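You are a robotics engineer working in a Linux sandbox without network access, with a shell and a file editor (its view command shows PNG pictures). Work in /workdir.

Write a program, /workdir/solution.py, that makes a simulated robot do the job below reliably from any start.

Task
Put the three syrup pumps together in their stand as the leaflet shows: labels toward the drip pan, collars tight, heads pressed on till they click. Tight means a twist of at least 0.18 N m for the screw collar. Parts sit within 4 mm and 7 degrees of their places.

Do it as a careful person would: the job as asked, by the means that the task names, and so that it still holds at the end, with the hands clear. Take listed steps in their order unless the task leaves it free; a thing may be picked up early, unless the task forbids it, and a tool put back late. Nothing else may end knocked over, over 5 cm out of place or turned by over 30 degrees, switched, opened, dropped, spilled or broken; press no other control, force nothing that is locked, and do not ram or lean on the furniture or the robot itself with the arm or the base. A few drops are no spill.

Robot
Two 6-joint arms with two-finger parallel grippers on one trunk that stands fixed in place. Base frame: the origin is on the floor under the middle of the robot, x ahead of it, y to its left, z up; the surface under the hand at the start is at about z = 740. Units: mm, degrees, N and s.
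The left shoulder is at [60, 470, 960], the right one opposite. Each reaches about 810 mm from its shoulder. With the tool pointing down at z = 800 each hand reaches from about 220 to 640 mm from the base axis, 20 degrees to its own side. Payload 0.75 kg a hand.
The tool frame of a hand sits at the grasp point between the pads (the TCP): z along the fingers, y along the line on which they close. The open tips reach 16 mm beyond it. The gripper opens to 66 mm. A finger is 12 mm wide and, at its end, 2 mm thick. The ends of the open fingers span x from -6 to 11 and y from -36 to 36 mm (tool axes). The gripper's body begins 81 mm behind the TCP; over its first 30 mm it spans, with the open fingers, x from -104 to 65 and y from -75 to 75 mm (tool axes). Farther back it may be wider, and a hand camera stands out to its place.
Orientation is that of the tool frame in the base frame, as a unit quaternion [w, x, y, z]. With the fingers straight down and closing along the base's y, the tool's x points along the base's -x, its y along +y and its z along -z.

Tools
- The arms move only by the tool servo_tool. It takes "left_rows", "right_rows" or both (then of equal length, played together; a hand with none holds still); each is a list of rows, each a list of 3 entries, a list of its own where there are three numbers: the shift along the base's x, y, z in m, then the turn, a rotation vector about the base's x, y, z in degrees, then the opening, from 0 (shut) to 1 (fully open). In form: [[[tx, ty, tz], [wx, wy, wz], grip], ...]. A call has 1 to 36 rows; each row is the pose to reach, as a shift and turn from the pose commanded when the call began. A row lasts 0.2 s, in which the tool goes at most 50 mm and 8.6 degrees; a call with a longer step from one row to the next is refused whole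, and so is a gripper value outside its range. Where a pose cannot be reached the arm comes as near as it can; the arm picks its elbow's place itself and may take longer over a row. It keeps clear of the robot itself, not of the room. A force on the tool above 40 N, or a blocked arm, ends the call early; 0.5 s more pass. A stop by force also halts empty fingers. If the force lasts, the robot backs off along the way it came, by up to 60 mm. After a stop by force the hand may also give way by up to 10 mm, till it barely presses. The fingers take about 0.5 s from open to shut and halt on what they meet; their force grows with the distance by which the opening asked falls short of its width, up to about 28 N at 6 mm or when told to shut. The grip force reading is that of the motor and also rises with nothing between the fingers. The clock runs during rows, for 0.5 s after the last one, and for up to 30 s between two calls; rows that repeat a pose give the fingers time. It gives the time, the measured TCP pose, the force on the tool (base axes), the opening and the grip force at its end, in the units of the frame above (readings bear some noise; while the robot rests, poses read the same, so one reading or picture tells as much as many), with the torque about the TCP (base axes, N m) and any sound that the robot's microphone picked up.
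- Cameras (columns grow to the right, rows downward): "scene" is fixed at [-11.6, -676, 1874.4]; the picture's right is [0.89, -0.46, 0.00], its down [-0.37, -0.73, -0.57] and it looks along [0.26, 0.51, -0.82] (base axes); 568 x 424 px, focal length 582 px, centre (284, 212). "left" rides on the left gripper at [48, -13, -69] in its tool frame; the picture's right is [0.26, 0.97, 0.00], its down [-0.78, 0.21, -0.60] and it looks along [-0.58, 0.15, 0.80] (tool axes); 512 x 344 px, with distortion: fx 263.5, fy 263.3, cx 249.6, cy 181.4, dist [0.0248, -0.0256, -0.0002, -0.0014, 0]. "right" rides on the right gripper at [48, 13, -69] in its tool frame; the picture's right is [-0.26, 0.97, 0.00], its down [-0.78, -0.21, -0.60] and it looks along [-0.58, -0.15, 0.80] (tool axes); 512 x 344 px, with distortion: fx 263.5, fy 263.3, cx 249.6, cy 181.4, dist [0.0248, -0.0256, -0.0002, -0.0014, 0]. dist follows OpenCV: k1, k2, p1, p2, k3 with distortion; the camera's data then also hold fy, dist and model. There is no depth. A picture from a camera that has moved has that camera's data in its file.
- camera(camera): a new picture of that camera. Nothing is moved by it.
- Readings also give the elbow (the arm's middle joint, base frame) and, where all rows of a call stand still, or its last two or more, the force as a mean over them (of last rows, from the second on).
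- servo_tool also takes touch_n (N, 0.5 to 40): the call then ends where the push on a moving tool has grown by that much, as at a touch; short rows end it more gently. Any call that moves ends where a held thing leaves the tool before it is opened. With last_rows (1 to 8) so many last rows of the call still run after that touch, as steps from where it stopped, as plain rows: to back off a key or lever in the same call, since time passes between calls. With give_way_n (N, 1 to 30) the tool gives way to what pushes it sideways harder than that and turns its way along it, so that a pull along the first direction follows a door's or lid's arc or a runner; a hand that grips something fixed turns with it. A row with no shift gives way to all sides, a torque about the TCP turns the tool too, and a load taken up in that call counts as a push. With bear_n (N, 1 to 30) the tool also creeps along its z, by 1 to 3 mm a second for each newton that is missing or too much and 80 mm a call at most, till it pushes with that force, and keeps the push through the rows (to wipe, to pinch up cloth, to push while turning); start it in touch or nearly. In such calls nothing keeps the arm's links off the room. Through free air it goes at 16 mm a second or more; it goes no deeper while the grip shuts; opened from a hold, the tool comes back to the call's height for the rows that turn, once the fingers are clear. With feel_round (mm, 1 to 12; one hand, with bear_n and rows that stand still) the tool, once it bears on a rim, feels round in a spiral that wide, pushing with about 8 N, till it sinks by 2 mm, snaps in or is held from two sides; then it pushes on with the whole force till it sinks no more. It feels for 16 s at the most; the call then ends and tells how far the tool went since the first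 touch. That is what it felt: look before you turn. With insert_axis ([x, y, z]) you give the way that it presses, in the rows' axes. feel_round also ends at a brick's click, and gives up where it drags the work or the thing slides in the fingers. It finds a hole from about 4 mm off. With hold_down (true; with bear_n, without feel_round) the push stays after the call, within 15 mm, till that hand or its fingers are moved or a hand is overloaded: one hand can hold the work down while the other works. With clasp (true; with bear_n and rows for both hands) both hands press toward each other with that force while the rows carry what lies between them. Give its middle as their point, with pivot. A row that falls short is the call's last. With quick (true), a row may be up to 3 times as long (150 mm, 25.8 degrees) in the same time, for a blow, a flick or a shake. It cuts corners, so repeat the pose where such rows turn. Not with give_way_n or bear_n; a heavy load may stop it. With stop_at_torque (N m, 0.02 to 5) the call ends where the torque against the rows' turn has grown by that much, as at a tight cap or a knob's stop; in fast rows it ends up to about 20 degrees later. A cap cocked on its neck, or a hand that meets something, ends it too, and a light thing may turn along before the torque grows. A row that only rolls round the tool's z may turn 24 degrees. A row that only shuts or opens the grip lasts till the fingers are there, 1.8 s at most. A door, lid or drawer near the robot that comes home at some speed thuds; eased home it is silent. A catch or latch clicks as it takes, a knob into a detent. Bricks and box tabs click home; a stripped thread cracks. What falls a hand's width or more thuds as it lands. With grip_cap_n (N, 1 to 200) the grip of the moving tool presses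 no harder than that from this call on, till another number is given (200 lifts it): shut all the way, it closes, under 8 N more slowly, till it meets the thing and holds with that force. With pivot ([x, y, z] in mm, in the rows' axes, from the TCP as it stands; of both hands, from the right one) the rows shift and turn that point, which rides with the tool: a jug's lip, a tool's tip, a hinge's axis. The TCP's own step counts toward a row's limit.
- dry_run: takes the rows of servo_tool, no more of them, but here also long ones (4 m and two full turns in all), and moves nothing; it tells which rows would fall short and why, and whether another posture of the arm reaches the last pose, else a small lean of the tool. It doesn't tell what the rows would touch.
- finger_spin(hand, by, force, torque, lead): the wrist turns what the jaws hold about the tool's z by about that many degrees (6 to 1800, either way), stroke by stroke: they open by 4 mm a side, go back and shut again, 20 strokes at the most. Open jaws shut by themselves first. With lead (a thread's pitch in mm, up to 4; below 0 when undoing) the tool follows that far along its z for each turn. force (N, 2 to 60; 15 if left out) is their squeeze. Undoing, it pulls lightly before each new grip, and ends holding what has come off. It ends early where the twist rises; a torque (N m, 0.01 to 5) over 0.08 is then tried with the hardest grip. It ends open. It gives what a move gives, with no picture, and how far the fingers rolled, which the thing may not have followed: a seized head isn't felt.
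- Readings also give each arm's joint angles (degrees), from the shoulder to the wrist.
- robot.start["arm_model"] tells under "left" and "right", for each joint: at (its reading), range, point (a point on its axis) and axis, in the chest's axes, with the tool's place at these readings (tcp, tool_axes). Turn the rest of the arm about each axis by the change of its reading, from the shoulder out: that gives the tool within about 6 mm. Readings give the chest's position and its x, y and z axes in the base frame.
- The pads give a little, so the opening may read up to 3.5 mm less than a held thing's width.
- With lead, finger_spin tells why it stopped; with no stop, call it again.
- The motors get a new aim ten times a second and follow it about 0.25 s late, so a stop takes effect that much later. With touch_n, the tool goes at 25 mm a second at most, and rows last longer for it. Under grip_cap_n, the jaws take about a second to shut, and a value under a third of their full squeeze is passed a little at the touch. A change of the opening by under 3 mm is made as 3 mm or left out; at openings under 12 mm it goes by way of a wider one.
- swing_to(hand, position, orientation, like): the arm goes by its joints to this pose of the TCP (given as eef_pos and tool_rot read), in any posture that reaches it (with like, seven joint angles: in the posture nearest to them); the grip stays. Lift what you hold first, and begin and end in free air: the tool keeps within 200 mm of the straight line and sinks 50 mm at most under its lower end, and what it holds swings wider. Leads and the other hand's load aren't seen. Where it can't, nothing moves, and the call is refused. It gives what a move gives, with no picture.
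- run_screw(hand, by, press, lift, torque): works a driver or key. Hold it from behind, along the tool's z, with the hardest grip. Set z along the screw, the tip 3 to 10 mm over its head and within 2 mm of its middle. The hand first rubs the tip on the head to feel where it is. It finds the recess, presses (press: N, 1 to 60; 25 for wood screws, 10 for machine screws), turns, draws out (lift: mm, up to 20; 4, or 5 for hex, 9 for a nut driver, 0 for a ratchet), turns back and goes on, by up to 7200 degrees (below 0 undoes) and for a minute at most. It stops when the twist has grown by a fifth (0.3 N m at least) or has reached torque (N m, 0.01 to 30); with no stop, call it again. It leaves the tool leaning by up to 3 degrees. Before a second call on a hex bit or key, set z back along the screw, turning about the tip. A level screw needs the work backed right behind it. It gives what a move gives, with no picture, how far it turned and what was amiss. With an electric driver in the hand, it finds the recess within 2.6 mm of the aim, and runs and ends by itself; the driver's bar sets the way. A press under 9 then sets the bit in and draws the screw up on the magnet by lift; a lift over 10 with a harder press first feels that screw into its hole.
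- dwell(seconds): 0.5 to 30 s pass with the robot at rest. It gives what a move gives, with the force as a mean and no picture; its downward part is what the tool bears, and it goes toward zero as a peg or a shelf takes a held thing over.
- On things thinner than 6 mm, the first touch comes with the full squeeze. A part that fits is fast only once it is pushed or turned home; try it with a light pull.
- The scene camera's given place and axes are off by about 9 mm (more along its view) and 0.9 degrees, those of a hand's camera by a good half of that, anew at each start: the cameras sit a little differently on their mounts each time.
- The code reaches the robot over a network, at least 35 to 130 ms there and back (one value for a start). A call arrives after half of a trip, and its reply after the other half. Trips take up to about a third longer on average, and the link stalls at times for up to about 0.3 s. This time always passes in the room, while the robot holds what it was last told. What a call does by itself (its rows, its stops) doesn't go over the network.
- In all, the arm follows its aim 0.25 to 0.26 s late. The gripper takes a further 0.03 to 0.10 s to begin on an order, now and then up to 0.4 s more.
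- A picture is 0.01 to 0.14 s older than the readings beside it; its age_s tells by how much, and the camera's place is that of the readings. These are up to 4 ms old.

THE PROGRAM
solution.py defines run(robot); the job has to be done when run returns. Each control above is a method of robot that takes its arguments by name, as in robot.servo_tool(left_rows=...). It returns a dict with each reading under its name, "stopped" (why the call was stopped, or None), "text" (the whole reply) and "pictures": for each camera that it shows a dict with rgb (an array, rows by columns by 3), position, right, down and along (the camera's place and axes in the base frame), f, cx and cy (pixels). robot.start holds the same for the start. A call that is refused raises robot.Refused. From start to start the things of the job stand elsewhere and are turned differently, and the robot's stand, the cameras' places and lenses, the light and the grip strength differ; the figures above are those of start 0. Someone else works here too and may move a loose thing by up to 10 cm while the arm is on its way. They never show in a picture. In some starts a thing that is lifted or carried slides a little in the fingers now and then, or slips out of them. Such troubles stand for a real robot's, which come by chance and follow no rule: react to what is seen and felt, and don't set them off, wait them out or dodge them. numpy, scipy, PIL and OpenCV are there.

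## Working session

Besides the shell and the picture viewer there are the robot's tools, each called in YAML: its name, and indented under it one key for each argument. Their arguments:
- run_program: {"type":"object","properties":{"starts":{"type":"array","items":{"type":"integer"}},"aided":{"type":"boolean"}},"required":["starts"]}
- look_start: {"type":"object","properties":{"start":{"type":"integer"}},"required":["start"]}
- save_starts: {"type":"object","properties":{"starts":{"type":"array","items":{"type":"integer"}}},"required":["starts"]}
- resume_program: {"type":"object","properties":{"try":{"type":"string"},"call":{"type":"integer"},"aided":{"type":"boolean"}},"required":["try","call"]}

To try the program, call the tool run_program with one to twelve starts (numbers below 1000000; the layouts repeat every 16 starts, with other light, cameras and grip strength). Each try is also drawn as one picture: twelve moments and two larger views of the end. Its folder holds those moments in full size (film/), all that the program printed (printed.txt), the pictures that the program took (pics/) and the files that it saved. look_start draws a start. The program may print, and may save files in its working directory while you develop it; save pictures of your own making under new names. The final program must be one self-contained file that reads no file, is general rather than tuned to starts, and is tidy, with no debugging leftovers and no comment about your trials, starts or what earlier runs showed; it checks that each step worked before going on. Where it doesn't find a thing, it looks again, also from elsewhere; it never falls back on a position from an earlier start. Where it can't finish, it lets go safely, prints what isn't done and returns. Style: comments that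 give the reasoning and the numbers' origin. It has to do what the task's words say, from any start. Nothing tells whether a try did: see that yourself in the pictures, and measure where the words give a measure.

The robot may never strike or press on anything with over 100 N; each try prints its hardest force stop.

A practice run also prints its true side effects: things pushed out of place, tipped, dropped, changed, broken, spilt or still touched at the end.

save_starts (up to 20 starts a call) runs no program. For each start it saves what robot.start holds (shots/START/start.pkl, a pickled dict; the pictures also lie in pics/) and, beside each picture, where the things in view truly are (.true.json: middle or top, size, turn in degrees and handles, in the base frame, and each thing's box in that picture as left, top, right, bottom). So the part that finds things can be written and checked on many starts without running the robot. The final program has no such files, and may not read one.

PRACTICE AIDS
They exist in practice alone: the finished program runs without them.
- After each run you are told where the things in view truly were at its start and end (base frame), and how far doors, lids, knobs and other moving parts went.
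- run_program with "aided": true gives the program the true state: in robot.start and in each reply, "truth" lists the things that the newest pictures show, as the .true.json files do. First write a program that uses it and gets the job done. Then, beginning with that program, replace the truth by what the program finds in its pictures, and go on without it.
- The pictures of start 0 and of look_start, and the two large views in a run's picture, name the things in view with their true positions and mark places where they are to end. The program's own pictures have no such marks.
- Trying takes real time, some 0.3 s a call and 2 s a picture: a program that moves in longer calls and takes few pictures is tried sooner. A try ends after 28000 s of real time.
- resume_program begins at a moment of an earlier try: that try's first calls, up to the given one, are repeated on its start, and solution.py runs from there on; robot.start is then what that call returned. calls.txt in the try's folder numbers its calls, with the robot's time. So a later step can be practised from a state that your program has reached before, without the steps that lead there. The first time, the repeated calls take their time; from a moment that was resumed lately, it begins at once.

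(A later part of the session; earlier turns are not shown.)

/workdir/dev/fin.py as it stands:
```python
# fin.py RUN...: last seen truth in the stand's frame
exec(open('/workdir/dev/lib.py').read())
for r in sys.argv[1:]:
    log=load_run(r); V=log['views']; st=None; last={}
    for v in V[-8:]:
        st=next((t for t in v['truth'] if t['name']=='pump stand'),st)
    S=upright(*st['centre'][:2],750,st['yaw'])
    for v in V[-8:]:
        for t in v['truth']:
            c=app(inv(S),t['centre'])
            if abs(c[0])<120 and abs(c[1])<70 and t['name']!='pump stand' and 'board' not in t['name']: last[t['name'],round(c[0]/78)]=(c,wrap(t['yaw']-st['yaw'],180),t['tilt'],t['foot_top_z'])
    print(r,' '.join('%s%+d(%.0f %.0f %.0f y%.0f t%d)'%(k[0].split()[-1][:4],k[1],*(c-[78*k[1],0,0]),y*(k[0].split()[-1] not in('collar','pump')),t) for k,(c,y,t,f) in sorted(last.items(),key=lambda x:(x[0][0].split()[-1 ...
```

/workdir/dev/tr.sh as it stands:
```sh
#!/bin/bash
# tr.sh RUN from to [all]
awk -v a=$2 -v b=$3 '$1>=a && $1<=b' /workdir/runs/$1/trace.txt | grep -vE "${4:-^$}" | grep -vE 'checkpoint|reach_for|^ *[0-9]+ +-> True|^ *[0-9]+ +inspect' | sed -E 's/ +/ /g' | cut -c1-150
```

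run_program:
  starts: [22,25,31,32,34,35,40,42,43,46,36,33]
  aided: true

```text
start 22: the program ran to its end; ended at 2505 s after 1056 calls; force stops 0; side effects: none; picture: runs/030_start22/film.png
truly, at the start (base frame, mm): pump stand middle [380.0, 70.0, 767.0], turned -90.0 degrees; honey bottle middle [340.0, 452.0, 795.0], turned -11.0 degrees; pump middle [520.0, -145.0, 812.0], turned -90.0 degrees; mustard bottle middle [302.0, 335.0, 795.0], turned -13.0 degrees; pump middle [520.0, -195.0, 812.0], turned -90.0 degrees; molasses bottle middle [575.0, 383.0, 795.0], turned 83.0 degrees; pump middle [520.0, -245.0, 812.0], turned -90.0 degrees; drip pan middle [423.0, 397.0, 760.0], turned 98.0 degrees; drip grate middle [515.0, 340.0, 764.0], turned -90.0 degrees; screw collar middle [436.0, -161.0, 759.0], turned -109.0 degrees; pump head middle [501.0, -47.0, 761.0], turned 144.0 degrees; screw collar middle [415.0, -241.0, 759.0], turned 93.0 degrees; pump head middle [350.0, -110.0, 761.0], turned 99.0 degrees; screw collar middle [436.0, -301.0, 759.0], turned -72.0 degrees; pump head middle [300.0, -280.0, 761.0], turned 111.0 degrees; maple work board middle [430.0, 70.0, 745.0], turned -90.0 degrees
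truly, at the end (base frame, mm): pump stand middle [337.0, 44.0, 767.0], turned -89.0 degrees; honey bottle middle [367.0, 122.0, 803.0], turned -90.0 degrees; mustard bottle middle [367.0, 44.0, 803.0], turned -91.0 degrees; pump middle [368.0, 44.0, 826.0], turned -67.0 degrees; molasses bottle middle [368.0, -34.0, 803.0], turned -91.0 degrees; pump middle [368.0, -33.0, 826.0], turned -61.0 degrees; drip pan middle [301.0, 43.0, 768.0], turned 91.0 degrees; drip grate middle [301.0, 45.0, 776.0], turned -89.0 degrees; screw collar middle [367.0, 122.0, 844.0], turned -15.0 degrees; pump head middle [341.0, 435.0, 761.0], turned 74.0 degrees; screw collar middle [367.0, 44.0, 844.0], turned 55.0 degrees; pump head middle [349.0, -110.0, 761.0], turned 99.0 degrees; screw collar middle [368.0, -34.0, 844.0], turned -41.0 degrees; pump head middle [348.0, 111.0, 874.0], turned -61.0 degrees; maple work board middle [430.0, 70.0, 745.0], turned -90.0 degrees; napkin middle [636.0, -498.0, 759.0], its own corners [[619.0, -576.0, 741.0], [557.0, -478.0, 741.0], [727.0, -401.0, 741.0], [760.0, -579.0, 741.0]], 32% lying open
429 twist 0.08 [0.   0.02 0.22 0.32]
535 twist 0.06 [0.   0.21 0.3 ]
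545 trying again: the collar is not where it was
554 the collar has been moved
603 trying again: the fingers do not get round the collar
681 twist 0.09 [0.   0.02 0.24 0.31]
709 trying again: the head has shifted in the fingers
743 trying again: the fingers did not close on the head
1016 trying again: the fingers did not close on the head
1056 time cap
calls 1056 pics 263 cpu 315 t 2505.3

start 25: the program ran to its end; ended at 1652 s after 819 calls; force stops 0; side effects: none; picture: runs/030_start25/film.png
truly, at the start (base frame, mm): pump stand middle [518.0, -31.0, 767.0], turned -166.0 degrees; honey bottle middle [390.0, 290.0, 795.0], turned -90.0 degrees; pump middle [570.0, -195.0, 812.0], turned -90.0 degrees; mustard bottle middle [358.0, 212.0, 795.0], turned -24.0 degrees; pump middle [570.0, -245.0, 812.0], turned -90.0 degrees; molasses bottle middle [337.0, 369.0, 795.0], turned -67.0 degrees; pump middle [570.0, -295.0, 812.0], turned -90.0 degrees; drip pan middle [480.0, 290.0, 760.0], turned -90.0 degrees; drip grate middle [596.0, 266.0, 764.0], turned 104.0 degrees; screw collar middle [457.0, -310.0, 759.0], turned 155.0 degrees; pump head middle [379.0, -187.0, 761.0], turned -113.0 degrees; screw collar middle [447.0, -190.0, 759.0], turned -93.0 degrees; pump head middle [324.0, -15.0, 761.0], turned -114.0 degrees; screw collar middle [420.0, -248.0, 759.0], turned -77.0 degrees; pump head middle [383.0, -389.0, 761.0], turned 24.0 degrees; maple work board middle [480.0, 20.0, 745.0], turned -90.0 degrees
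truly, at the end (base frame, mm): pump stand middle [402.0, 28.0, 767.0], turned 105.0 degrees; honey bottle middle [394.0, -55.0, 803.0], turned 105.0 degrees; pump middle [354.0, 96.0, 826.0], turned -64.0 degrees; mustard bottle middle [373.0, 20.0, 803.0], turned 105.0 degrees; pump middle [374.0, 21.0, 826.0], turned -47.0 degrees; molasses bottle middle [353.0, 96.0, 803.0], turned 105.0 degrees; pump middle [394.0, -56.0, 826.0], turned -46.0 degrees; drip pan middle [436.0, 38.0, 768.0], turned -75.0 degrees; drip grate middle [436.0, 37.0, 776.0], turned 104.0 degrees; screw collar middle [394.0, -55.0, 844.0], turned -176.0 degrees; pump head middle [373.0, 101.0, 880.0], turned 107.0 degrees; screw collar middle [353.0, 96.0, 844.0], turned 164.0 degrees; pump head middle [393.0, 26.0, 881.0], turned 105.0 degrees; screw collar middle [373.0, 20.0, 844.0], turned -123.0 degrees; pump head middle [413.0, -51.0, 881.0], turned 104.0 degrees; pump drainer middle [569.0, -245.0, 792.0], turned -90.0 degrees
143 trying again: the honey has shifted in the fingers
514 twist 0.05 [0.   0.1  0.22 0.24 0.28]
606 twist 0.08 [0.   0.04 0.24 0.3 ]
691 twist 0.09 [0.   0.03 0.25 0.32]
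819 done
calls 819 pics 173 cpu 159 t 1652.4

start 31: the program ran to its end; ended at 2264 s after 1124 calls; force stops 0; side effects: none; picture: runs/030_start31/film.png
truly, at the start (base frame, mm): pump stand middle [384.0, 34.0, 767.0], turned 6.0 degrees; honey bottle middle [309.0, 351.0, 795.0], turned -77.0 degrees; pump middle [507.0, -136.0, 812.0], turned -90.0 degrees; mustard bottle middle [326.0, 225.0, 795.0], turned -28.0 degrees; pump middle [508.0, -186.0, 812.0], turned -90.0 degrees; molasses bottle middle [520.0, 446.0, 795.0], turned 86.0 degrees; pump middle [508.0, -236.0, 812.0], turned -90.0 degrees; drip pan middle [416.0, 349.0, 760.0], turned -90.0 degrees; drip grate middle [519.0, 243.0, 764.0], turned 105.0 degrees; screw collar middle [394.0, -123.0, 759.0], turned -131.0 degrees; pump head middle [317.0, -123.0, 761.0], turned 96.0 degrees; screw collar middle [428.0, -219.0, 759.0], turned -36.0 degrees; pump head middle [318.0, -186.0, 761.0], turned -90.0 degrees; screw collar middle [415.0, -298.0, 759.0], turned 145.0 degrees; pump head middle [622.0, -277.0, 751.0], turned 14.0 degrees; maple work board middle [417.0, 79.0, 745.0], turned -90.0 degrees
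truly, at the end (base frame, mm): pump stand middle [350.0, 36.0, 767.0], turned 6.0 degrees; honey bottle middle [269.0, 58.0, 803.0], turned 6.0 degrees; pump middle [424.0, 74.0, 826.0], turned -84.0 degrees; mustard bottle middle [347.0, 66.0, 803.0], turned 6.0 degrees; pump middle [348.0, 66.0, 826.0], turned -54.0 degrees; molasses bottle middle [424.0, 74.0, 803.0], turned 6.0 degrees; drip pan middle [353.0, 0.0, 768.0], turned -174.0 degrees; drip grate middle [352.0, -1.0, 776.0], turned -174.0 degrees; screw collar middle [424.0, 74.0, 844.0], turned -13.0 degrees; pump head middle [425.0, 54.0, 880.0], turned 3.0 degrees; screw collar middle [347.0, 66.0, 844.0], turned 46.0 degrees; pump head middle [351.0, 47.0, 880.0], turned 8.0 degrees; screw collar middle [269.0, 58.0, 844.0], turned -136.0 degrees; pump head middle [272.0, 39.0, 880.0], turned 6.0 degrees; napkin middle [636.0, -498.0, 759.0], its own corners [[619.0, -576.0, 741.0], [557.0, -478.0, 741.0], [727.0, -401.0, 741.0], [760.0, -579.0, 741.0]], 32% lying open; pump drainer middle [507.0, -186.0, 792.0], turned -90.0 degrees
227 trying again: the molasses does not go in
287 trying again: the molasses has shifted in the fingers
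394 trying again: the molasses does not go in
487 trying again: the molasses does not go in
778 twist 0.07 [0.   0.03 0.2  0.24 0.29]
877 twist 0.07 [0.   0.12 0.22 0.25 0.28]
984 twist 0.07 [0.   0.14 0.18 0.19 0.24 0.25 0.26]
1124 done
calls 1124 pics 211 cpu 168 t 2264.2

start 32: the program ran to its end; ended at 1648 s after 785 calls; force stops 0; side effects: none; picture: runs/030_start32/film.png
truly, at the start (base frame, mm): pump stand middle [418.0, 74.0, 767.0], turned 177.0 degrees; honey bottle middle [303.0, 328.0, 795.0], turned 117.0 degrees; pump middle [520.0, -146.0, 812.0], turned -90.0 degrees; mustard bottle middle [324.0, 237.0, 795.0], turned -4.0 degrees; pump middle [520.0, -196.0, 812.0], turned -90.0 degrees; molasses bottle middle [346.0, 461.0, 795.0], turned -111.0 degrees; pump middle [520.0, -246.0, 812.0], turned -90.0 degrees; drip pan middle [427.0, 339.0, 760.0], turned -90.0 degrees; drip grate middle [561.0, 383.0, 764.0], turned -132.0 degrees; screw collar middle [449.0, -142.0, 759.0], turned -172.0 degrees; pump head middle [361.0, -35.0, 761.0], turned -84.0 degrees; screw collar middle [509.0, -312.0, 759.0], turned -90.0 degrees; pump head middle [524.0, -58.0, 761.0], turned 49.0 degrees; screw collar middle [393.0, -231.0, 759.0], turned 144.0 degrees; pump head middle [298.0, -360.0, 752.0], turned 2.0 degrees; maple work board middle [429.0, 69.0, 745.0], turned -90.0 degrees
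truly, at the end (base frame, mm): pump stand middle [364.0, 106.0, 767.0], turned 177.0 degrees; honey bottle middle [441.0, 71.0, 803.0], turned 177.0 degrees; pump middle [286.0, 79.0, 826.0], turned -61.0 degrees; mustard bottle middle [363.0, 75.0, 803.0], turned 177.0 degrees; pump middle [364.0, 75.0, 826.0], turned -118.0 degrees; molasses bottle middle [285.0, 79.0, 803.0], turned 177.0 degrees; pump middle [441.0, 72.0, 826.0], turned -104.0 degrees; drip pan middle [365.0, 142.0, 768.0], turned -2.0 degrees; drip grate middle [366.0, 141.0, 776.0], turned 178.0 degrees; screw collar middle [285.0, 79.0, 844.0], turned -134.0 degrees; pump head middle [287.0, 99.0, 879.0], turned 178.0 degrees; screw collar middle [441.0, 71.0, 844.0], turned -161.0 degrees; pump head middle [443.0, 92.0, 880.0], turned 175.0 degrees; screw collar middle [363.0, 75.0, 844.0], turned 74.0 degrees; pump head middle [365.0, 95.0, 881.0], turned 178.0 degrees; napkin middle [636.0, -498.0, 759.0], its own corners [[619.0, -576.0, 741.0], [557.0, -478.0, 741.0], [728.0, -401.0, 741.0], [760.0, -579.0, 741.0]], 32% lying open
392 twist 0.1 [0.   0.04 0.25 0.3 ]
488 twist 0.07 [ 0.   -0.01  0.08  0.25  0.29]
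593 twist 0.08 [0.   0.06 0.2  0.25 0.21 0.23 0.24 0.3 ]
684 trying again: the head is not where it was
785 done
calls 785 pics 162 cpu 159 t 1647.7

start 34: the program ran to its end; ended at 1608 s after 777 calls; force stops 0; side effects: none; picture: runs/030_start34/film.png
truly, at the start (base frame, mm): pump stand middle [452.0, 103.0, 767.0], turned 16.0 degrees; honey bottle middle [369.0, 394.0, 795.0], turned 28.0 degrees; pump middle [570.0, -95.0, 812.0], turned -90.0 degrees; mustard bottle middle [339.0, 311.0, 795.0], turned -2.0 degrees; pump middle [570.0, -145.0, 812.0], turned -90.0 degrees; molasses bottle middle [344.0, 507.0, 795.0], turned -35.0 degrees; pump middle [570.0, -195.0, 812.0], turned -90.0 degrees; drip pan middle [480.0, 390.0, 760.0], turned -90.0 degrees; drip grate middle [615.0, 448.0, 764.0], turned 60.0 degrees; screw collar middle [496.0, -150.0, 759.0], turned -160.0 degrees; pump head middle [605.0, -28.0, 761.0], turned -86.0 degrees; screw collar middle [433.0, -142.0, 759.0], turned -55.0 degrees; pump head middle [355.0, -133.0, 761.0], turned 92.0 degrees; screw collar middle [426.0, -207.0, 759.0], turned -33.0 degrees; pump head middle [418.0, -286.0, 752.0], turned 118.0 degrees; maple work board middle [480.0, 120.0, 745.0], turned -90.0 degrees
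truly, at the end (base frame, mm): pump stand middle [388.0, 41.0, 767.0], turned 89.0 degrees; honey bottle middle [358.0, -36.0, 803.0], turned 89.0 degrees; pump middle [360.0, 120.0, 826.0], turned -96.0 degrees; mustard bottle middle [359.0, 42.0, 803.0], turned 89.0 degrees; pump middle [360.0, 42.0, 826.0], turned -60.0 degrees; molasses bottle middle [360.0, 119.0, 803.0], turned 89.0 degrees; pump middle [357.0, -36.0, 826.0], turned -65.0 degrees; drip pan middle [424.0, 40.0, 768.0], turned -91.0 degrees; drip grate middle [425.0, 39.0, 776.0], turned -91.0 degrees; screw collar middle [359.0, 42.0, 844.0], turned -119.0 degrees; pump head middle [376.0, -36.0, 881.0], turned 90.0 degrees; screw collar middle [360.0, 119.0, 844.0], turned 20.0 degrees; pump head middle [380.0, 119.0, 880.0], turned 87.0 degrees; screw collar middle [358.0, -36.0, 844.0], turned -23.0 degrees; pump head middle [379.0, 41.0, 881.0], turned 88.0 degrees
437 twist 0.06 [0.   0.16 0.3  0.37]
521 twist 0.07 [0.   0.01 0.31]
608 twist 0.08 [0.   0.   0.23 0.28]
643 trying again: the head seems out of reach
688 trying again: the head seems out of reach
777 done
calls 777 pics 167 cpu 167 t 1607.6

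start 35: the program ran to its end; ended at 1689 s after 796 calls; force stops 0; side effects: none; picture: runs/030_start35/film.png
truly, at the start (base frame, mm): pump stand middle [455.0, 26.0, 767.0], turned 174.0 degrees; honey bottle middle [540.0, 169.0, 795.0], turned -159.0 degrees; pump middle [513.0, -202.0, 812.0], turned -90.0 degrees; mustard bottle middle [351.0, 182.0, 795.0], turned 77.0 degrees; pump middle [513.0, -252.0, 812.0], turned -90.0 degrees; molasses bottle middle [354.0, 270.0, 795.0], turned 164.0 degrees; pump middle [512.0, -302.0, 812.0], turned -90.0 degrees; drip pan middle [425.0, 284.0, 760.0], turned -90.0 degrees; drip grate middle [560.0, 340.0, 764.0], turned 24.0 degrees; screw collar middle [445.0, -211.0, 759.0], turned 178.0 degrees; pump head middle [499.0, -95.0, 761.0], turned -71.0 degrees; screw collar middle [399.0, -270.0, 759.0], turned -123.0 degrees; pump head middle [415.0, -138.0, 761.0], turned -23.0 degrees; screw collar middle [370.0, -364.0, 759.0], turned -41.0 degrees; pump head middle [304.0, -383.0, 764.0], turned -172.0 degrees; pump drainer middle [513.0, -252.0, 792.0], turned -90.0 degrees
truly, at the end (base frame, mm): pump stand middle [328.0, -20.0, 767.0], turned -99.0 degrees; honey bottle middle [370.0, 53.0, 803.0], turned -99.0 degrees; pump middle [370.0, 53.0, 826.0], turned -73.0 degrees; mustard bottle middle [358.0, -25.0, 803.0], turned -99.0 degrees; pump middle [359.0, -25.0, 826.0], turned -70.0 degrees; molasses bottle middle [346.0, -102.0, 803.0], turned -100.0 degrees; pump middle [346.0, -103.0, 826.0], turned -69.0 degrees; drip pan middle [293.0, -15.0, 768.0], turned -98.0 degrees; drip grate middle [292.0, -15.0, 776.0], turned -98.0 degrees; screw collar middle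 [370.0, 53.0, 844.0], turned -103.0 degrees; pump head middle [339.0, -22.0, 880.0], turned -99.0 degrees; screw collar middle [358.0, -25.0, 844.0], turned -101.0 degrees; pump head middle [350.0, 56.0, 880.0], turned -100.0 degrees; screw collar middle [346.0, -102.0, 844.0], turned -17.0 degrees; pump head middle [305.0, -380.0, 752.0], turned -169.0 degrees; pump drainer middle [509.0, -252.0, 792.0], turned -90.0 degrees
421 twist 0.08 [0.   0.07 0.15 0.2  0.27 0.25]
511 twist 0.1 [0.   0.07 0.24 0.31]
616 twist 0.08 [0.   0.18 0.29 0.37]
698 trying again: the head seems out of reach
709 trying again: the head is out of reach
716 trying again: the head is out of reach
723 trying again: the head is out of reach
730 trying again: the head is out of reach
738 trying again: the head is out of reach
745 trying again: the head is out of reach
752 trying again: the head is out of reach
759 trying again: the head is out of reach
766 trying again: the head is out of reach
774 trying again: the head is out of reach
781 trying again: the head is out of reach
784 FAILED molasses head
796 done
calls 796 pics 171 cpu 219 t 1689.0

start 40: the program ran to its end; ended at 1568 s after 781 calls; force stops 0; side effects: none; picture: runs/030_start40/film.png
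truly, at the start (base frame, mm): pump stand middle [413.0, 15.0, 767.0], turned -20.0 degrees; honey bottle middle [360.0, 319.0, 795.0], turned 92.0 degrees; pump middle [520.0, -195.0, 812.0], turned -90.0 degrees; mustard bottle middle [359.0, 208.0, 795.0], turned -18.0 degrees; pump middle [520.0, -245.0, 812.0], turned -90.0 degrees; molasses bottle middle [283.0, 222.0, 795.0], turned -101.0 degrees; pump middle [520.0, -295.0, 812.0], turned -90.0 degrees; drip pan middle [430.0, 290.0, 760.0], turned -90.0 degrees; drip grate middle [557.0, 341.0, 764.0], turned -27.0 degrees; screw collar middle [422.0, -186.0, 759.0], turned 127.0 degrees; pump head middle [308.0, -145.0, 761.0], turned 175.0 degrees; screw collar middle [425.0, -245.0, 759.0], turned -90.0 degrees; pump head middle [362.0, -183.0, 761.0], turned -2.0 degrees; screw collar middle [440.0, -341.0, 759.0], turned 43.0 degrees; pump head middle [369.0, -391.0, 752.0], turned 155.0 degrees; maple work board middle [430.0, 20.0, 745.0], turned -90.0 degrees
truly, at the end (base frame, mm): pump stand middle [360.0, 32.0, 767.0], turned 9.0 degrees; honey bottle middle [279.0, 49.0, 803.0], turned 9.0 degrees; pump middle [433.0, 75.0, 826.0], turned -113.0 degrees; mustard bottle middle [356.0, 62.0, 803.0], turned 9.0 degrees; pump middle [355.0, 62.0, 826.0], turned -82.0 degrees; molasses bottle middle [432.0, 75.0, 803.0], turned 9.0 degrees; pump middle [279.0, 49.0, 826.0], turned -49.0 degrees; drip pan middle [366.0, -4.0, 768.0], turned -170.0 degrees; drip grate middle [367.0, -4.0, 776.0], turned 10.0 degrees; screw collar middle [432.0, 75.0, 844.0], turned -134.0 degrees; pump head middle [436.0, 55.0, 881.0], turned 10.0 degrees; screw collar middle [356.0, 62.0, 844.0], turned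 -145.0 degrees; pump head middle [359.0, 42.0, 880.0], turned 9.0 degrees; screw collar middle [279.0, 49.0, 844.0], turned 142.0 degrees; pump drainer middle [520.0, -246.0, 792.0], turned -90.0 degrees; napkin middle [636.0, -548.0, 759.0], its own corners [[619.0, -626.0, 741.0], [558.0, -528.0, 741.0], [728.0, -451.0, 741.0], [760.0, -629.0, 741.0]], 32% lying open
422 twist 0.06 [0.   0.03 0.23 0.28]
534 twist 0.05 [0.   0.15 0.3  0.31]
637 twist 0.06 [0.   0.   0.33]
781 done
calls 781 pics 148 cpu 145 t 1567.5

start 42: the program ran to its end; ended at 1561 s after 732 calls; force stops 0; side effects: none; picture: runs/030_start42/film.png
truly, at the start (base frame, mm): pump stand middle [513.0, 74.0, 767.0], turned -161.0 degrees; honey bottle middle [390.0, 340.0, 795.0], turned -90.0 degrees; pump middle [570.0, -145.0, 812.0], turned -90.0 degrees; mustard bottle middle [390.0, 255.0, 795.0], turned -90.0 degrees; pump middle [570.0, -195.0, 812.0], turned -90.0 degrees; molasses bottle middle [383.0, 438.0, 795.0], turned -46.0 degrees; pump middle [570.0, -245.0, 812.0], turned -90.0 degrees; drip pan middle [500.0, 433.0, 760.0], turned -79.0 degrees; drip grate middle [612.0, 335.0, 764.0], turned -84.0 degrees; screw collar middle [475.0, -120.0, 759.0], turned -90.0 degrees; pump head middle [352.0, -122.0, 761.0], turned 17.0 degrees; screw collar middle [469.0, -183.0, 759.0], turned -156.0 degrees; pump head middle [380.0, -195.0, 761.0], turned -90.0 degrees; screw collar middle [446.0, -263.0, 759.0], turned 147.0 degrees; pump head middle [498.0, -343.0, 761.0], turned 6.0 degrees; maple work board middle [480.0, 70.0, 745.0], turned -90.0 degrees
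truly, at the end (base frame, mm): pump stand middle [401.0, 33.0, 767.0], turned 124.0 degrees; honey bottle middle [421.0, -48.0, 803.0], turned 123.0 degrees; pump middle [333.0, 81.0, 826.0], turned -58.0 degrees; mustard bottle middle [377.0, 17.0, 803.0], turned 124.0 degrees; pump middle [377.0, 17.0, 826.0], turned -58.0 degrees; molasses bottle middle [333.0, 81.0, 803.0], turned 124.0 degrees; pump middle [421.0, -48.0, 826.0], turned -60.0 degrees; drip pan middle [431.0, 54.0, 768.0], turned -56.0 degrees; drip grate middle [432.0, 54.0, 776.0], turned -55.0 degrees; screw collar middle [333.0, 81.0, 844.0], turned -80.0 degrees; pump head middle [349.0, 92.0, 881.0], turned 125.0 degrees; screw collar middle [377.0, 17.0, 844.0], turned -141.0 degrees; pump head middle [394.0, 28.0, 880.0], turned 124.0 degrees; screw collar middle [421.0, -48.0, 844.0], turned 164.0 degrees; pump head middle [437.0, -37.0, 881.0], turned 124.0 degrees; pump drainer middle [568.0, -196.0, 792.0], turned -91.0 degrees
418 twist 0.04 [0.   0.22 0.35]
524 twist 0.05 [0.   0.18 0.18 0.26 0.29]
621 twist 0.07 [0.   0.12 0.25 0.24 0.25 0.27]
732 done
calls 732 pics 145 cpu 148 t 1561.4

start 43: the program ran to its end; ended at 1916 s after 904 calls; force stops 0; side effects: none; picture: runs/030_start43/film.png
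truly, at the start (base frame, mm): pump stand middle [495.0, 58.0, 767.0], turned -75.0 degrees; honey bottle middle [439.0, 335.0, 795.0], turned -91.0 degrees; pump middle [611.0, -153.0, 812.0], turned -91.0 degrees; mustard bottle middle [424.0, 242.0, 795.0], turned -163.0 degrees; pump middle [610.0, -203.0, 812.0], turned -91.0 degrees; molasses bottle middle [381.0, 430.0, 795.0], turned -46.0 degrees; pump middle [609.0, -253.0, 812.0], turned -91.0 degrees; drip pan middle [529.0, 334.0, 760.0], turned -91.0 degrees; drip grate middle [623.0, 304.0, 764.0], turned -73.0 degrees; screw collar middle [516.0, -126.0, 759.0], turned -91.0 degrees; pump head middle [426.0, -140.0, 761.0], turned 117.0 degrees; screw collar middle [515.0, -201.0, 759.0], turned -91.0 degrees; pump head middle [420.0, -200.0, 761.0], turned -91.0 degrees; screw collar middle [538.0, -300.0, 759.0], turned -123.0 degrees; pump head middle [366.0, -306.0, 761.0], turned -84.0 degrees; maple work board middle [524.0, 64.0, 745.0], turned -91.0 degrees
truly, at the end (base frame, mm): pump stand middle [424.0, 42.0, 767.0], turned 85.0 degrees; honey bottle middle [388.0, -33.0, 803.0], turned 85.0 degrees; mustard bottle middle [395.0, 44.0, 803.0], turned 86.0 degrees; molasses bottle middle [400.0, 122.0, 803.0], turned 85.0 degrees; pump middle [389.0, -32.0, 826.0], turned -67.0 degrees; drip pan middle [460.0, 38.0, 768.0], turned -95.0 degrees; drip grate middle [461.0, 39.0, 776.0], turned -95.0 degrees; screw collar middle [400.0, 122.0, 844.0], turned -31.0 degrees; pump head middle [419.0, 121.0, 880.0], turned 88.0 degrees; screw collar middle [395.0, 44.0, 844.0], turned -114.0 degrees; pump head middle [408.0, -34.0, 882.0], turned 86.0 degrees; screw collar middle [388.0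, -33.0, 844.0], turned -109.0 degrees; pump head middle [415.0, 43.0, 881.0], turned 86.0 degrees
442 twist 0.06 [0.   0.18 0.31 0.42]
575 twist 0.07 [0.   0.   0.17 0.24 0.28]
672 twist 0.06 [0.   0.05 0.21 0.2  0.26 0.27]
813 trying again: the head does not go in
904 done
calls 904 pics 174 cpu 162 t 1915.7

start 46: the program ran to its end; ended at 2233 s after 1089 calls; force stops 0; side effects: none; picture: runs/030_start46/film.png
truly, at the start (base frame, mm): pump stand middle [454.0, 100.0, 767.0], turned 169.0 degrees; honey bottle middle [400.0, 305.0, 795.0], turned -91.0 degrees; pump middle [569.0, -184.0, 812.0], turned -91.0 degrees; mustard bottle middle [344.0, 232.0, 795.0], turned 179.0 degrees; pump middle [568.0, -234.0, 812.0], turned -91.0 degrees; molasses bottle middle [355.0, 387.0, 795.0], turned -56.0 degrees; pump middle [566.0, -284.0, 812.0], turned -91.0 degrees; drip pan middle [490.0, 303.0, 760.0], turned -91.0 degrees; drip grate middle [598.0, 317.0, 764.0], turned -98.0 degrees; screw collar middle [456.0, -176.0, 759.0], turned -137.0 degrees; pump head middle [395.0, -115.0, 761.0], turned 90.0 degrees; screw collar middle [446.0, -238.0, 759.0], turned -26.0 degrees; pump head middle [378.0, -230.0, 761.0], turned -91.0 degrees; screw collar middle [471.0, -307.0, 759.0], turned -91.0 degrees; pump head middle [295.0, -303.0, 749.0], turned -90.0 degrees; pump drainer middle [568.0, -234.0, 792.0], turned -91.0 degrees
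truly, at the end (base frame, mm): pump stand middle [394.0, 48.0, 767.0], turned 98.0 degrees; honey bottle middle [375.0, -33.0, 803.0], turned 98.0 degrees; pump middle [355.0, 122.0, 826.0], turned -109.0 degrees; mustard bottle middle [364.0, 44.0, 803.0], turned 97.0 degrees; molasses bottle middle [354.0, 121.0, 803.0], turned 97.0 degrees; drip pan middle [430.0, 52.0, 768.0], turned -82.0 degrees; drip grate middle [422.0, 50.0, 780.0], turned -82.0 degrees; screw collar middle [354.0, 121.0, 844.0], turned -48.0 degrees; pump head middle [374.0, 124.0, 881.0], turned 98.0 degrees; screw collar middle [364.0, 44.0, 844.0], turned -64.0 degrees; pump head middle [385.0, 47.0, 879.0], turned 98.0 degrees; screw collar middle [375.0, -33.0, 844.0], turned -44.0 degrees; pump drainer middle [571.0, -234.0, 792.0], turned -89.0 degrees
551 twist 0.09 [ 0.   -0.04  0.04  0.22  0.3 ]
641 twist 0.07 [0.   0.14 0.22 0.3 ]
651 trying again: the collar is not where it was
660 the collar has been moved
762 twist 0.06 [0.   0.04 0.31 0.4 ]
1024 trying again: the grate seems out of reach
1032 trying again: the grate is out of reach
1040 trying again: the grate is out of reach
1048 trying again: the grate is out of reach
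1056 trying again: the grate is out of reach
1064 trying again: the grate is out of reach
1072 trying again: the grate is out of reach
1080 trying again: the grate is out of reach
1083 FAILED grate
1089 done
calls 1089 pics 227 cpu 195 t 2233.4

start 36: the program ran to its end; ended at 1605 s after 756 calls; force stops 0; side effects: none; picture: runs/030_start36/film.png
truly, at the start (base frame, mm): pump stand middle [486.0, 82.0, 767.0], turned -73.0 degrees; honey bottle middle [421.0, 330.0, 795.0], turned -124.0 degrees; pump middle [611.0, -146.0, 812.0], turned -90.0 degrees; mustard bottle middle [434.0, 256.0, 795.0], turned -90.0 degrees; pump middle [611.0, -196.0, 812.0], turned -90.0 degrees; molasses bottle middle [382.0, 423.0, 795.0], turned 162.0 degrees; pump middle [611.0, -246.0, 812.0], turned -90.0 degrees; drip pan middle [525.0, 340.0, 760.0], turned -90.0 degrees; drip grate middle [642.0, 295.0, 764.0], turned 80.0 degrees; screw collar middle [494.0, -130.0, 759.0], turned -47.0 degrees; pump head middle [404.0, -112.0, 761.0], turned 50.0 degrees; screw collar middle [524.0, -256.0, 759.0], turned -178.0 degrees; pump head middle [421.0, -194.0, 761.0], turned -90.0 degrees; screw collar middle [494.0, -313.0, 759.0], turned 33.0 degrees; pump head middle [489.0, -373.0, 751.0], turned -78.0 degrees; maple work board middle [523.0, 70.0, 745.0], turned -90.0 degrees
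truly, at the end (base frame, mm): pump stand middle [426.0, 46.0, 767.0], turned 77.0 degrees; honey bottle middle [380.0, -23.0, 803.0], turned 76.0 degrees; pump middle [415.0, 129.0, 826.0], turned -32.0 degrees; mustard bottle middle [398.0, 53.0, 803.0], turned 77.0 degrees; pump middle [398.0, 53.0, 826.0], turned -71.0 degrees; molasses bottle middle [415.0, 129.0, 803.0], turned 77.0 degrees; pump middle [379.0, -23.0, 826.0], turned -76.0 degrees; drip pan middle [461.0, 37.0, 768.0], turned -103.0 degrees; drip grate middle [461.0, 36.0, 776.0], turned -103.0 degrees; screw collar middle [415.0, 129.0, 844.0], turned 9.0 degrees; pump head middle [434.0, 124.0, 881.0], turned 78.0 degrees; screw collar middle [398.0, 53.0, 844.0], turned -116.0 degrees; pump head middle [418.0, 49.0, 880.0], turned 77.0 degrees; screw collar middle [380.0, -23.0, 844.0], turned 46.0 degrees; pump head middle [399.0, -27.0, 880.0], turned 77.0 degrees
440 twist 0.07 [0.   0.05 0.15 0.25 0.29]
536 twist 0.06 [0.   0.16 0.23 0.27 0.29]
648 twist 0.06 [0.   0.04 0.13 0.33]
756 done
calls 756 pics 155 cpu 159 t 1605.2

start 33: the program ran to its end; ended at 2501 s after 994 calls; force stops 1, the hardest at 40 N; side effects: none; picture: runs/030_start33/film.png
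truly, at the start (base frame, mm): pump stand middle [462.0, 74.0, 767.0], turned -179.0 degrees; honey bottle middle [300.0, 285.0, 795.0], turned -124.0 degrees; pump middle [520.0, -195.0, 812.0], turned -90.0 degrees; mustard bottle middle [340.0, 205.0, 795.0], turned -90.0 degrees; pump middle [520.0, -245.0, 812.0], turned -90.0 degrees; molasses bottle middle [319.0, 372.0, 795.0], turned 57.0 degrees; pump middle [520.0, -295.0, 812.0], turned -90.0 degrees; drip pan middle [418.0, 318.0, 760.0], turned -100.0 degrees; drip grate middle [515.0, 290.0, 764.0], turned -90.0 degrees; screw collar middle [425.0, -170.0, 759.0], turned -90.0 degrees; pump head middle [507.0, -87.0, 761.0], turned -131.0 degrees; screw collar middle [425.0, -245.0, 759.0], turned -90.0 degrees; pump head middle [414.0, -77.0, 761.0], turned 124.0 degrees; screw collar middle [418.0, -340.0, 759.0], turned -12.0 degrees; pump head middle [505.0, -383.0, 752.0], turned -119.0 degrees; maple work board middle [430.0, 20.0, 745.0], turned -90.0 degrees
truly, at the end (base frame, mm): pump stand middle [324.0, 67.0, 767.0], turned -179.0 degrees; honey bottle middle [402.0, 40.0, 803.0], turned -179.0 degrees; pump middle [401.0, 40.0, 826.0], turned -131.0 degrees; mustard bottle middle [339.0, 37.0, 809.0], turned -179.0 degrees; pump middle [354.0, 37.0, 826.0], turned -69.0 degrees; molasses bottle middle [247.0, 35.0, 803.0], turned -179.0 degrees; pump middle [246.0, 36.0, 826.0], turned -52.0 degrees; drip pan middle [324.0, 104.0, 768.0], turned 1.0 degrees; drip grate middle [324.0, 103.0, 776.0], turned -179.0 degrees; screw collar middle [402.0, 40.0, 844.0], turned -7.0 degrees; pump head middle [506.0, -87.0, 761.0], turned -131.0 degrees; screw collar middle [307.0, 35.0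, 823.0], turned 37.0 degrees; pump head middle [414.0, -77.0, 761.0], turned 124.0 degrees; screw collar middle [281.0, 38.0, 802.0], turned 91.0 degrees; pump head middle [505.0, -383.0, 752.0], turned -119.0 degrees; maple work board middle [429.0, 20.0, 745.0], turned -90.0 degrees
441 twist 0.07 [0.   0.05 0.19 0.19 0.17 0.22 0.25 0.25]
509 trying again: the collar has shifted in the fingers
600 trying again: the collar seems out of reach
607 trying again: the collar is out of reach
730 trying again: the collar is out of reach
743 the stand has been moved
824 trying again: the stand is nowhere to be seen
910 the collar has been moved
935 the collar has been moved
951 trying again: the stand is nowhere to be seen
977 trying again: stopped in row 7 (left hand): the force on the tool passed its limit at 40 N (the readings are from after the stop); the commanded pose is now the measured one
994 time cap
calls 994 pics 303 cpu 376 t 2500.5
```

```bash
cd /workdir/dev; python fin.py 030_start25 030_start31 030_start32 030_start34 030_start40 030_start42 030_start43 030_start36; ./tr.sh 030_start33 330 760 | head -220
```

```text
030_start25 bott-1(-0 29 53 y0 t0) bott+0(-0 30 53 y0 t0) bott+1(0 30 53 y0 t0) coll-1(-0 29 94 y0 t0) coll+0(-0 30 94 y-0 t0) coll+1(0 30 94 y0 t0) grat+0(-0 -35 26 y-1 t0) head-1(-1 10 131 y-1 t1) head+0(0 9 131 y0 t0) head+1(0 9 130 y2 t0) pan+0(1 -35 18 y0 t0) pump-1(-1 29 76 y0 t0) pump+0(0 29 76 y0 t0) pump+1(0 29 76 y0 t0)
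030_start31 bott-1(-0 30 53 y0 t0) bott+0(0 30 53 y0 t0) bott+1(-0 30 53 y0 t0) coll-1(-0 30 94 y0 t0) coll+0(0 30 94 y0 t0) coll+1(-0 30 94 y-0 t0) grat+0(-2 -37 26 y0 t0) head-1(1 11 130 y0 t1) head+0(2 11 130 y2 t0) head+1(-2 10 130 y-3 t2) pan+0(-1 -36 18 y0 t0) pump-1(-0 31 76 y-0 t0) pump+0(1 30 76 y-0 t0) pump+1(-0 30 76 y-0 t0)
030_start32 bott-1(-1 31 53 y0 t0) bott+0(-1 31 53 y0 t0) bott+1(-1 31 53 y0 t0) coll-1(-1 31 94 y0 t0) coll+0(-1 31 94 y0 t0) coll+1(-1 31 94 y0 t0) grat+0(-0 -35 26 y1 t0) head-1(-2 10 130 y-2 t0) head+0(-2 11 131 y1 t1) head+1(-1 11 129 y1 t3) pan+0(1 -36 18 y1 t0) pump-1(-1 30 76 y0 t0) pump+0(-2 31 76 y0 t0) pump+1(-2 31 76 y-0 t0)
030_start34 bott-1(0 29 53 y0 t0) bott+0(0 29 53 y0 t0) bott+1(-1 29 53 y0 t0) coll-1(0 29 94 y0 t0) coll+0(0 29 94 y-0 t0) coll+1(-1 29 94 y-0 t0) grat+0(-1 -37 26 y0 t0) head-1(1 11 131 y1 t2) head+0(-0 9 131 y-1 t1) head+1(-0 9 130 y-2 t1) pan+0(-0 -36 18 y0 t0) pump-1(0 30 76 y0 t0) pump+0(1 28 76 y0 t0) pump+1(0 29 76 y-0 t0)
030_start40 bott-1(1 29 53 y0 t0) bott+0(1 30 53 y0 t0) bott+1(-0 31 53 y0 t0) coll-1(1 29 94 y-0 t0) coll+0(1 30 94 y0 t0) coll+1(-0 31 94 y0 t0) grat+0(1 -37 26 y1 t0) head-1(1 9 130 y2 t2) head+0(1 10 130 y0 t1) head+1(1 11 131 y1 t0) pan+0(0 -36 18 y1 t0) pump-1(1 29 76 y-0 t0) pump+0(-0 30 76 y0 t0) pump+1(1 31 76 y0 t0)
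030_start42 bott-1(-0 29 53 y-1 t0) bott+0(0 29 53 y0 t0) bott+1(-0 30 53 y0 t0) coll-1(-0 29 94 y0 t0) coll+0(0 29 94 y-0 t0) coll+1(-0 30 94 y-0 t0) grat+0(0 -37 26 y1 t0) head-1(-0 9 131 y0 t2) head+0(-0 9 130 y0 t0) head+1(-0 10 131 y1 t1) pan+0(1 -37 18 y0 t0) pump-1(-0 29 76 y-0 t0) pump+0(0 29 76 y-0 t0) pump+1(-0 30 76 y-0 t0)
030_start43 bott-1(0 29 53 y0 t0) bott+0(-1 29 53 y1 t0) bott+1(-0 31 53 y0 t0) coll-1(0 29 94 y-0 t0) coll+0(-1 29 94 y-0 t0) coll+1(-0 31 94 y0 t0) grat+0(0 -37 26 y0 t0) head-1(1 9 132 y1 t2) head+0(0 9 131 y1 t1) head+1(0 12 130 y3 t1) pan+0(-1 -36 18 y0 t0) pump-1(1 28 76 y0 t0) pump+0(-1 29 76 y0 t0) pump+1(-1 31 76 y-0 t0)
030_start36 bott-1(0 29 53 y-1 t0) bott+0(1 29 53 y0 t0) bott+1(0 29 53 y0 t0) coll-1(0 29 94 y-0 t0) coll+0(1 29 94 y-0 t0) coll+1(0 29 94 y-0 t0) grat+0(-2 -36 26 y0 t0) head-1(1 10 130 y0 t1) head+0(1 8 130 y0 t1) head+1(-0 10 131 y1 t3) pan+0(-1 -36 18 y0 t0) pump-1(0 30 76 y0 t0) pump+0(1 29 76 y0 t0) pump+1(0 29 76 y0 t0)
 332 see 94 r hone5:0.60? mola7:0.92
 334 see 95 r pump11:0.86 hone5:0.55? must6:1.03 mola7:0.88
 334 measure pump8 [0.83 0.86] True [ 0.1 -0.2 -0.8 -0.5 -0.2 0.5] 
 334 tie pump8 [0.22 0.83 0.59 0. ] 
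 334 STEP honey collar t=741
 334 fit collar honey5 [12]
 334 plan collar15 -> [4.25 right 339 0]
 334 take right collar15 339
 337 see 96 r rack2:1.00 coll9:1.02 coll15:0.86
 339 see 97 r rack2:0.98 head16:0.62? coll9:1.02 coll15:0.91
 345 see 98 r rack2:0.87 head16:0.62? coll15*:1.12
 345 insert right honey5 <0 0 83 y0 t0>
 347 see 99 r pan3:1.07 pump14:1.10 hone5:0.90 coll15*:1.06
 349 see 100 r stan0:0.99 pan3:1.01 grat4:1.13 pump14:1.20 hone5:0.85 coll15*:1.09
 352 height collar15 -> 8.84
 354 see 101 r stan0:0.87 pan3:1.04 grat4:1.13 pump14:1.29 hone5:0.86 coll15*:1.09
 358 height collar15 -> 0.48
 358 let_go right honey5 <0 0 83 y0 t0>
 363 see 102 r pump14:1.08 hone5:0.53?
 365 see 103 r stan0:0.98 pump11:1.09 pump14:1.10 hone5:0.84 must6:0.96
 365 measure collar15 [1.02] True [ 0.4 -1.2 -0.5 0.5 -1.1 -2.1] 
 367 see 104 r rack2:0.86 coll12:0.75
 370 see 105 r rack2:1.16 coll12:1.02
 370 measure head16 [0.84 0.84] True [-0.6 -0.4 0.1 -0. -0. -0.5] firm
 370 tie collar15 [1.2 0.5 1.19 0. ] 
 370 tighten collar15 honey5
 373 see 106 l stan0:0.90 pump8:1.14 pump11:0.89 pump14:1.16 hone5:1.06 must6:0.74 mola7:0.79 coll15:1.12
 375 see 107 l stan0:0.91 pump11:1.17 pump14:1.26 hone5:1.14 must6:0.88 mola7:1.05 coll15:1.17
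 441 >> twist 0.07 [0. 0.05 0.19 0.19 0.17 0.22 0.25 0.25]
 445 see 108 l pan3:1.13 pump11:1.15 pump14:1.16 hone5:0.74 must6:0.80
 447 see 109 l pan3:1.13 grat4:1.01 pump11:1.30 pump14:1.16 hone5:0.81
 447 measure collar15 [0.95 0.96] True [ 0.4 -0. -2.2 -1.7 -1.6 -1.3] 
 447 tie collar15 [0.43 0.16 2.39 0. ] 
 447 STEP mustard collar t=977
 447 fit collar mustard6 [12]
 447 plan collar9 -> [2.22 right 457 10]
 447 take right collar9 457
 450 see 110 r rack2:1.14 head16:0.82 coll9:0.87 coll12:0.67
 452 see 111 r rack2:1.10 head16:0.68 coll9:0.90 coll12:0.69
 459 see 112 r rack2:1.07 head16:0.82 coll9*:0.99 coll12:0.68
 459 insert right mustard6 <0 0 83 y-59 t0>
 461 see 113 r pan3:1.10 pump11:0.97 hone5:0.79 must6:1.09 coll9*:1.00
 463 see 114 r stan0:0.93 pan3:1.09 grat4:1.06 pump11:1.07 hone5:0.87 must6:1.11 coll9*:1.03 coll15:0.92
 467 height collar9 -> 0.04
 467 let_go right mustard6 <0 0 83 y-59 t0>
 472 see 115 r pump8:1.11 pump11:0.73 pump14:1.09 must6:0.94 mola7:0.72
 474 see 116 r pump8:1.07 pump11:0.73 pump14:0.93 must6:0.97 mola7:1.10 coll15:1.04
 474 measure collar9 [0.93 0.93] True [ 0.2 1. -2.8 2.1 -0.9 3.3] 
 474 misfit collar9 [1.03 2.81 2.29 0. ]
 474 plan collar9 -> [0.19 left 264 10]
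 474 take left collar9 264
 477 see 117 l stan0:0.98 pan3:1.10 grat4:0.64? pump8:1.29 pump11:0.92 hone5:0.75 must6:1.14 mola7:1.04 coll9:1.07 coll15:1.10
 479 see 118 l stan0:0.94 pan3:0.91 grat4:0.65? pump8:1.33 pump11:1.05 hone5:0.72 must6:1.05 mola7:1.00 coll9:1.07 coll15:1.19
 487 see 119 l stan0:0.86 pan3:1.13 grat4:0.66 pump8:1.18 pump11:0.53? hone5:0.82 must6:0.61? mola7:1.08 coll9*:0.96 coll15:1.18
 487 insert left mustard6 <0 0 83 y-59 t0>
 489 see 120 l stan0:0.86 pan3:1.13 grat4:0.73 pump8:1.42 pump11:0.46? pump14:1.24 hone5:0.89 must6:0.61? mola7:0.94 coll9*:0.96 coll15:1.18
 491 see 121 l stan0:0.91 pan3:0.79 grat4:0.52? pump8:1.27 hone5:0.81 must6:0.39? mola7:1.08 coll9*:0.99 coll15:1.16
 498 height collar9 -> 9.77
 500 see 122 l stan0:0.81 pan3:1.13 grat4:1.04 pump8:1.26 pump11:0.57? hone5:0.81 must6:0.29? mola7:0.93 head10:0.49? head13:0.39? coll9*:0.52? coll15
 507 height collar9 -> 9.75
 509 see 123 l stan0:0.85 pan3:1.11 grat4:1.07 pump8:1.38 pump11:0.55? hone5:0.86 must6:0.46? mola7:0.85 head10:0.64? head13:0.37? coll9*:0.55? coll15
 509 >> trying again: the collar has shifted in the fingers
 509 withdraw
 515 see 124 r 
 518 see 125 r 
 518 measure stand0 [0.75 0.75] True [-0.7 -0.2 -0.1 0.1 -0. 0.1] firm
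 518 put_aside left
 518 put_down left <335 383 749 y-90 t0>
 521 see 126 l coll9*:0.45?
 523 let_go left
 528 see 127 l 
 530 see 128 l 
 530 measure collar9 [1.] True [ 1.5 -1.7 2.1 0.1 0.2 0.7] firm
 530 plan collar12 -> [2.39 right 361 0]
 530 take right collar12 361
 533 see 129 r rack2:1.22 head16:0.91 coll12:0.91
 535 see 130 r rack2:1.29 head16:0.74 coll12:0.87
 542 see 131 r rack2:1.24 head16:1.03 coll12*:1.01
 542 insert right mustard6 <0 0 83 y0 t0>
 544 see 132 r pan3:1.09 pump11:0.24? hone5:0.76 must6:0.55? coll12*:1.03 coll15:0.94
 546 see 133 r stan0:0.85 pan3:1.08 grat4:1.01 pump11:0.69 hone5:0.73 must6:0.35? coll12*:1.02 coll15:1.17
 548 height collar12 -> -0.18
 548 let_go right mustard6 <0 0 83 y0 t0>
 553 see 134 r pump8:1.35 pump11:0.73 must6:0.47? mola7:1.16 head13:1.03
 555 see 135 r stan0:0.68 pump8:0.97 pump11:0.51? pump14:1.02 hone5:0.45? must6:0.27? coll15:0.97
 555 measure collar12 [0.45 0.61] False [0. 0. 0. 0. 0. 0.] 
 557 see 136 r pump8:1.21 pump11:0.14? hone5:0.80 must6:0.43? coll15:0.77
 557 measure collar12 [0.45 0.48] False [0. 0. 0. 0. 0. 0.] 
 557 -> False
 559 see 137 r must6:0.30?
 561 see 138 r pump8:1.07 must6:0.43? mola7:0.89
 561 measure collar12 [0.46 0.5 ] False [0. 0. 0. 0. 0. 0.] 
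 564 see 139 l must6:0.34?
 564 measure collar12 [0.43 0.41] False [0. 0. 0. 0. 0. 0.] 
 564 -> False
 564 seek collar12
 579 discover [collar12] [6] [[ 181.19 -138.38] [534.92 215.35]] [740.00 750.00]
 579 find collar 0.61<437 149 759 y121 t84> 0.60<271 -90 759 y109 t107> 0.43<271 198 757 y105 t62> 0.43<385 -99 765 y97 t77> 0.39<268 184 773 y83 t95>
 596 discover [collar12] [6] [[ 121.19 -198.38] [594.92 275.35]] [740.00 750.00 760.00 773.00]
 596 find collar 0.75<428 133 776 y113 t77> 0.73<422 134 776 y-146 t145> 0.62<260 -39 777 y90 t114> 0.59<249 65 784 y145 t95> 0.57<425 130 779 y142 t9
 598 see 152 l stan0:0.89 pan3:1.13 grat4:1.05 pump11:0.26? pump14:0.90 hone5:1.10 must6:0.31? coll15:1.09
 600 see 153 l stan0:0.86 pan3:1.13 grat4:1.07 pump14:1.17 hone5:1.10 must6:0.32? coll15:1.09
 600 measure collar12 [0.6 0.78] True [-19.9 -6.9 -13.2 2.4 -8.2 0.8] 
 600 plan collar12 -> [inf left 0 0]
 600 >> trying again: the collar seems out of reach
 600 withdraw
 605 see 154 l 
 607 see 155 l 
 607 measure stand0 [0.78 0.79] True [-0.2 0.1 0.1 -0. -0. 0.1] firm
 607 plan collar12 -> [inf left 0 0]
 607 unblock collar12 [12] 59
 607 >> trying again: the collar is out of reach
 607 withdraw
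 612 see 156 l 
 615 see 157 l 
 615 measure stand0 [0.75 0.75] True [ 0.5 0.6 -0.1 0. -0. -0. ] firm
 615 plan collar9 -> [0.99 left 120 1]
 615 take left collar9 120
 617 see 158 l coll9:0.91
 619 see 159 l coll9:0.95
 625 see 160 l coll9*:0.93
 625 insert left mustard6 <0 0 83 y29 t0>
 627 see 161 l stan0:0.77 pan3:1.13 grat4:0.31? pump8:1.39 pump11:0.23? pump14:1.04 hone5:1.01 must6:0.47? mola7:0.92 coll9*:0.99 coll12:1.24 coll15:0
 629 see 162 l stan0:0.74 pan3:0.82 grat4:0.40? pump8:1.25 pump11:0.48? hone5:0.92 must6:0.44? mola7:0.93 coll9*:1.05 coll12:1.18 coll15:1.21
 633 height collar9 -> -0.07
 633 let_go left mustard6 <0 0 83 y29 t0>
 638 see 163 l pump8:1.21 pump11:0.83 must6:0.44? mola7:0.86 coll15:0.93
 640 see 164 l pump8:0.84 pump11:0.20? pump14:1.03 hone5:0.85 must6:0.48? coll15:1.06
 640 measure collar9 [0.6 0.6] False [0. 0. 0. 0. 0. 0.] 
 643 see 165 l pump11:0.67 must6:0.60?
 643 measure collar9 [0.59 0.71] False [0. 0. 0. 0. 0. 0.] 
 643 -> False
 645 see 166 l pump8:0.92
 647 see 167 l pump14:1.13
 647 measure collar9 [0.59 0.95] False [0. 0. 0. 0. 0. 0.] 
 649 see 168 l pump8:1.02
 649 measure collar9 [0.55 0.58] False [0. 0. 0. 0. 0. 0.] 
 649 -> False
 649 seek collar9
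 662 discover [collar9] [6] [[ 181.78 -136.95] [535.51 216.78]] [740.00 750.00]
 662 find collar 0.57<268 133 762 y107 t107> 0.49<263 193 765 y103 t97> 0.47<263 186 765 y100 t92> 0.46<267 154 760 y84 t109> 0.44<269 191 765 y98 t10
 676 discover [collar9] [6] [[ 121.78 -196.95] [595.51 276.78]] [740.00 750.00 760.00 773.00]
 676 find collar 0.78<330 119 780 y-1 t95> 0.76<234 57 758 y120 t100> 0.74<267 80 767 y116 t10> 0.71<382 114 789 y-131 t159> 0.65<278 208 751 y89 t84>
 725 discover [collar9] [20] [[200 -500] [740 680]] [740.00 750.00 760.00 773.00]
 725 find collar 0.94<276 80 787 y111 t95> 0.85<296 86 789 y99 t91> 0.79<281 80 796 y68 t163> 0.77<266 75 788 y72 t154> 0.69<381 115 784 y122 t75>
 727 see 201 r stan0:0.83 pan3:0.80 grat4:1.07 pump8:0.96 pump11:0.70 pump14:0.96 hone5:0.53? must6:0.60? mola7:0.79 coll15:0.66?
 730 see 202 r stan0:0.90 pan3:1.11 grat4:0.94 pump8:1.06 pump11:0.33? pump14:0.88 must6:0.44? mola7:0.96 coll15:0.85
 730 measure collar9 [0.78 0.88] True [ -0.8 0.6 -16.4 7.5 -16.7 1. ] 
 730 plan collar9 -> [inf left 0 0]
 730 unblock collar9 [12] 59
 730 >> trying again: the collar is out of reach
 730 withdraw
 735 see 203 r coll9:1.02
 738 see 204 r 
 738 measure stand0 [0.67 0.65] False [0. 0. 0. 0. 0. 0.] firm
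 743 see 205 l 
 743 measure stand0 [0.69 0.68] False [0. 0. 0. 0. 0. 0.] firm
 743 -> False
 743 >> the stand has been moved
 743 seek stand0
 757 discover [stand0] [6] [[ 60.03 -220.7 ] [638.49 357.75]] [740.00 750.00]
 757 find stand 0.65<368 10 751 y18 t1> 0.55<274 39 737 y-160 t3> 0.55<306 52 745 y19 t1> 0.52<312 -12 750 y18 t3> 0.48<265 37 752 y19 t6>
```

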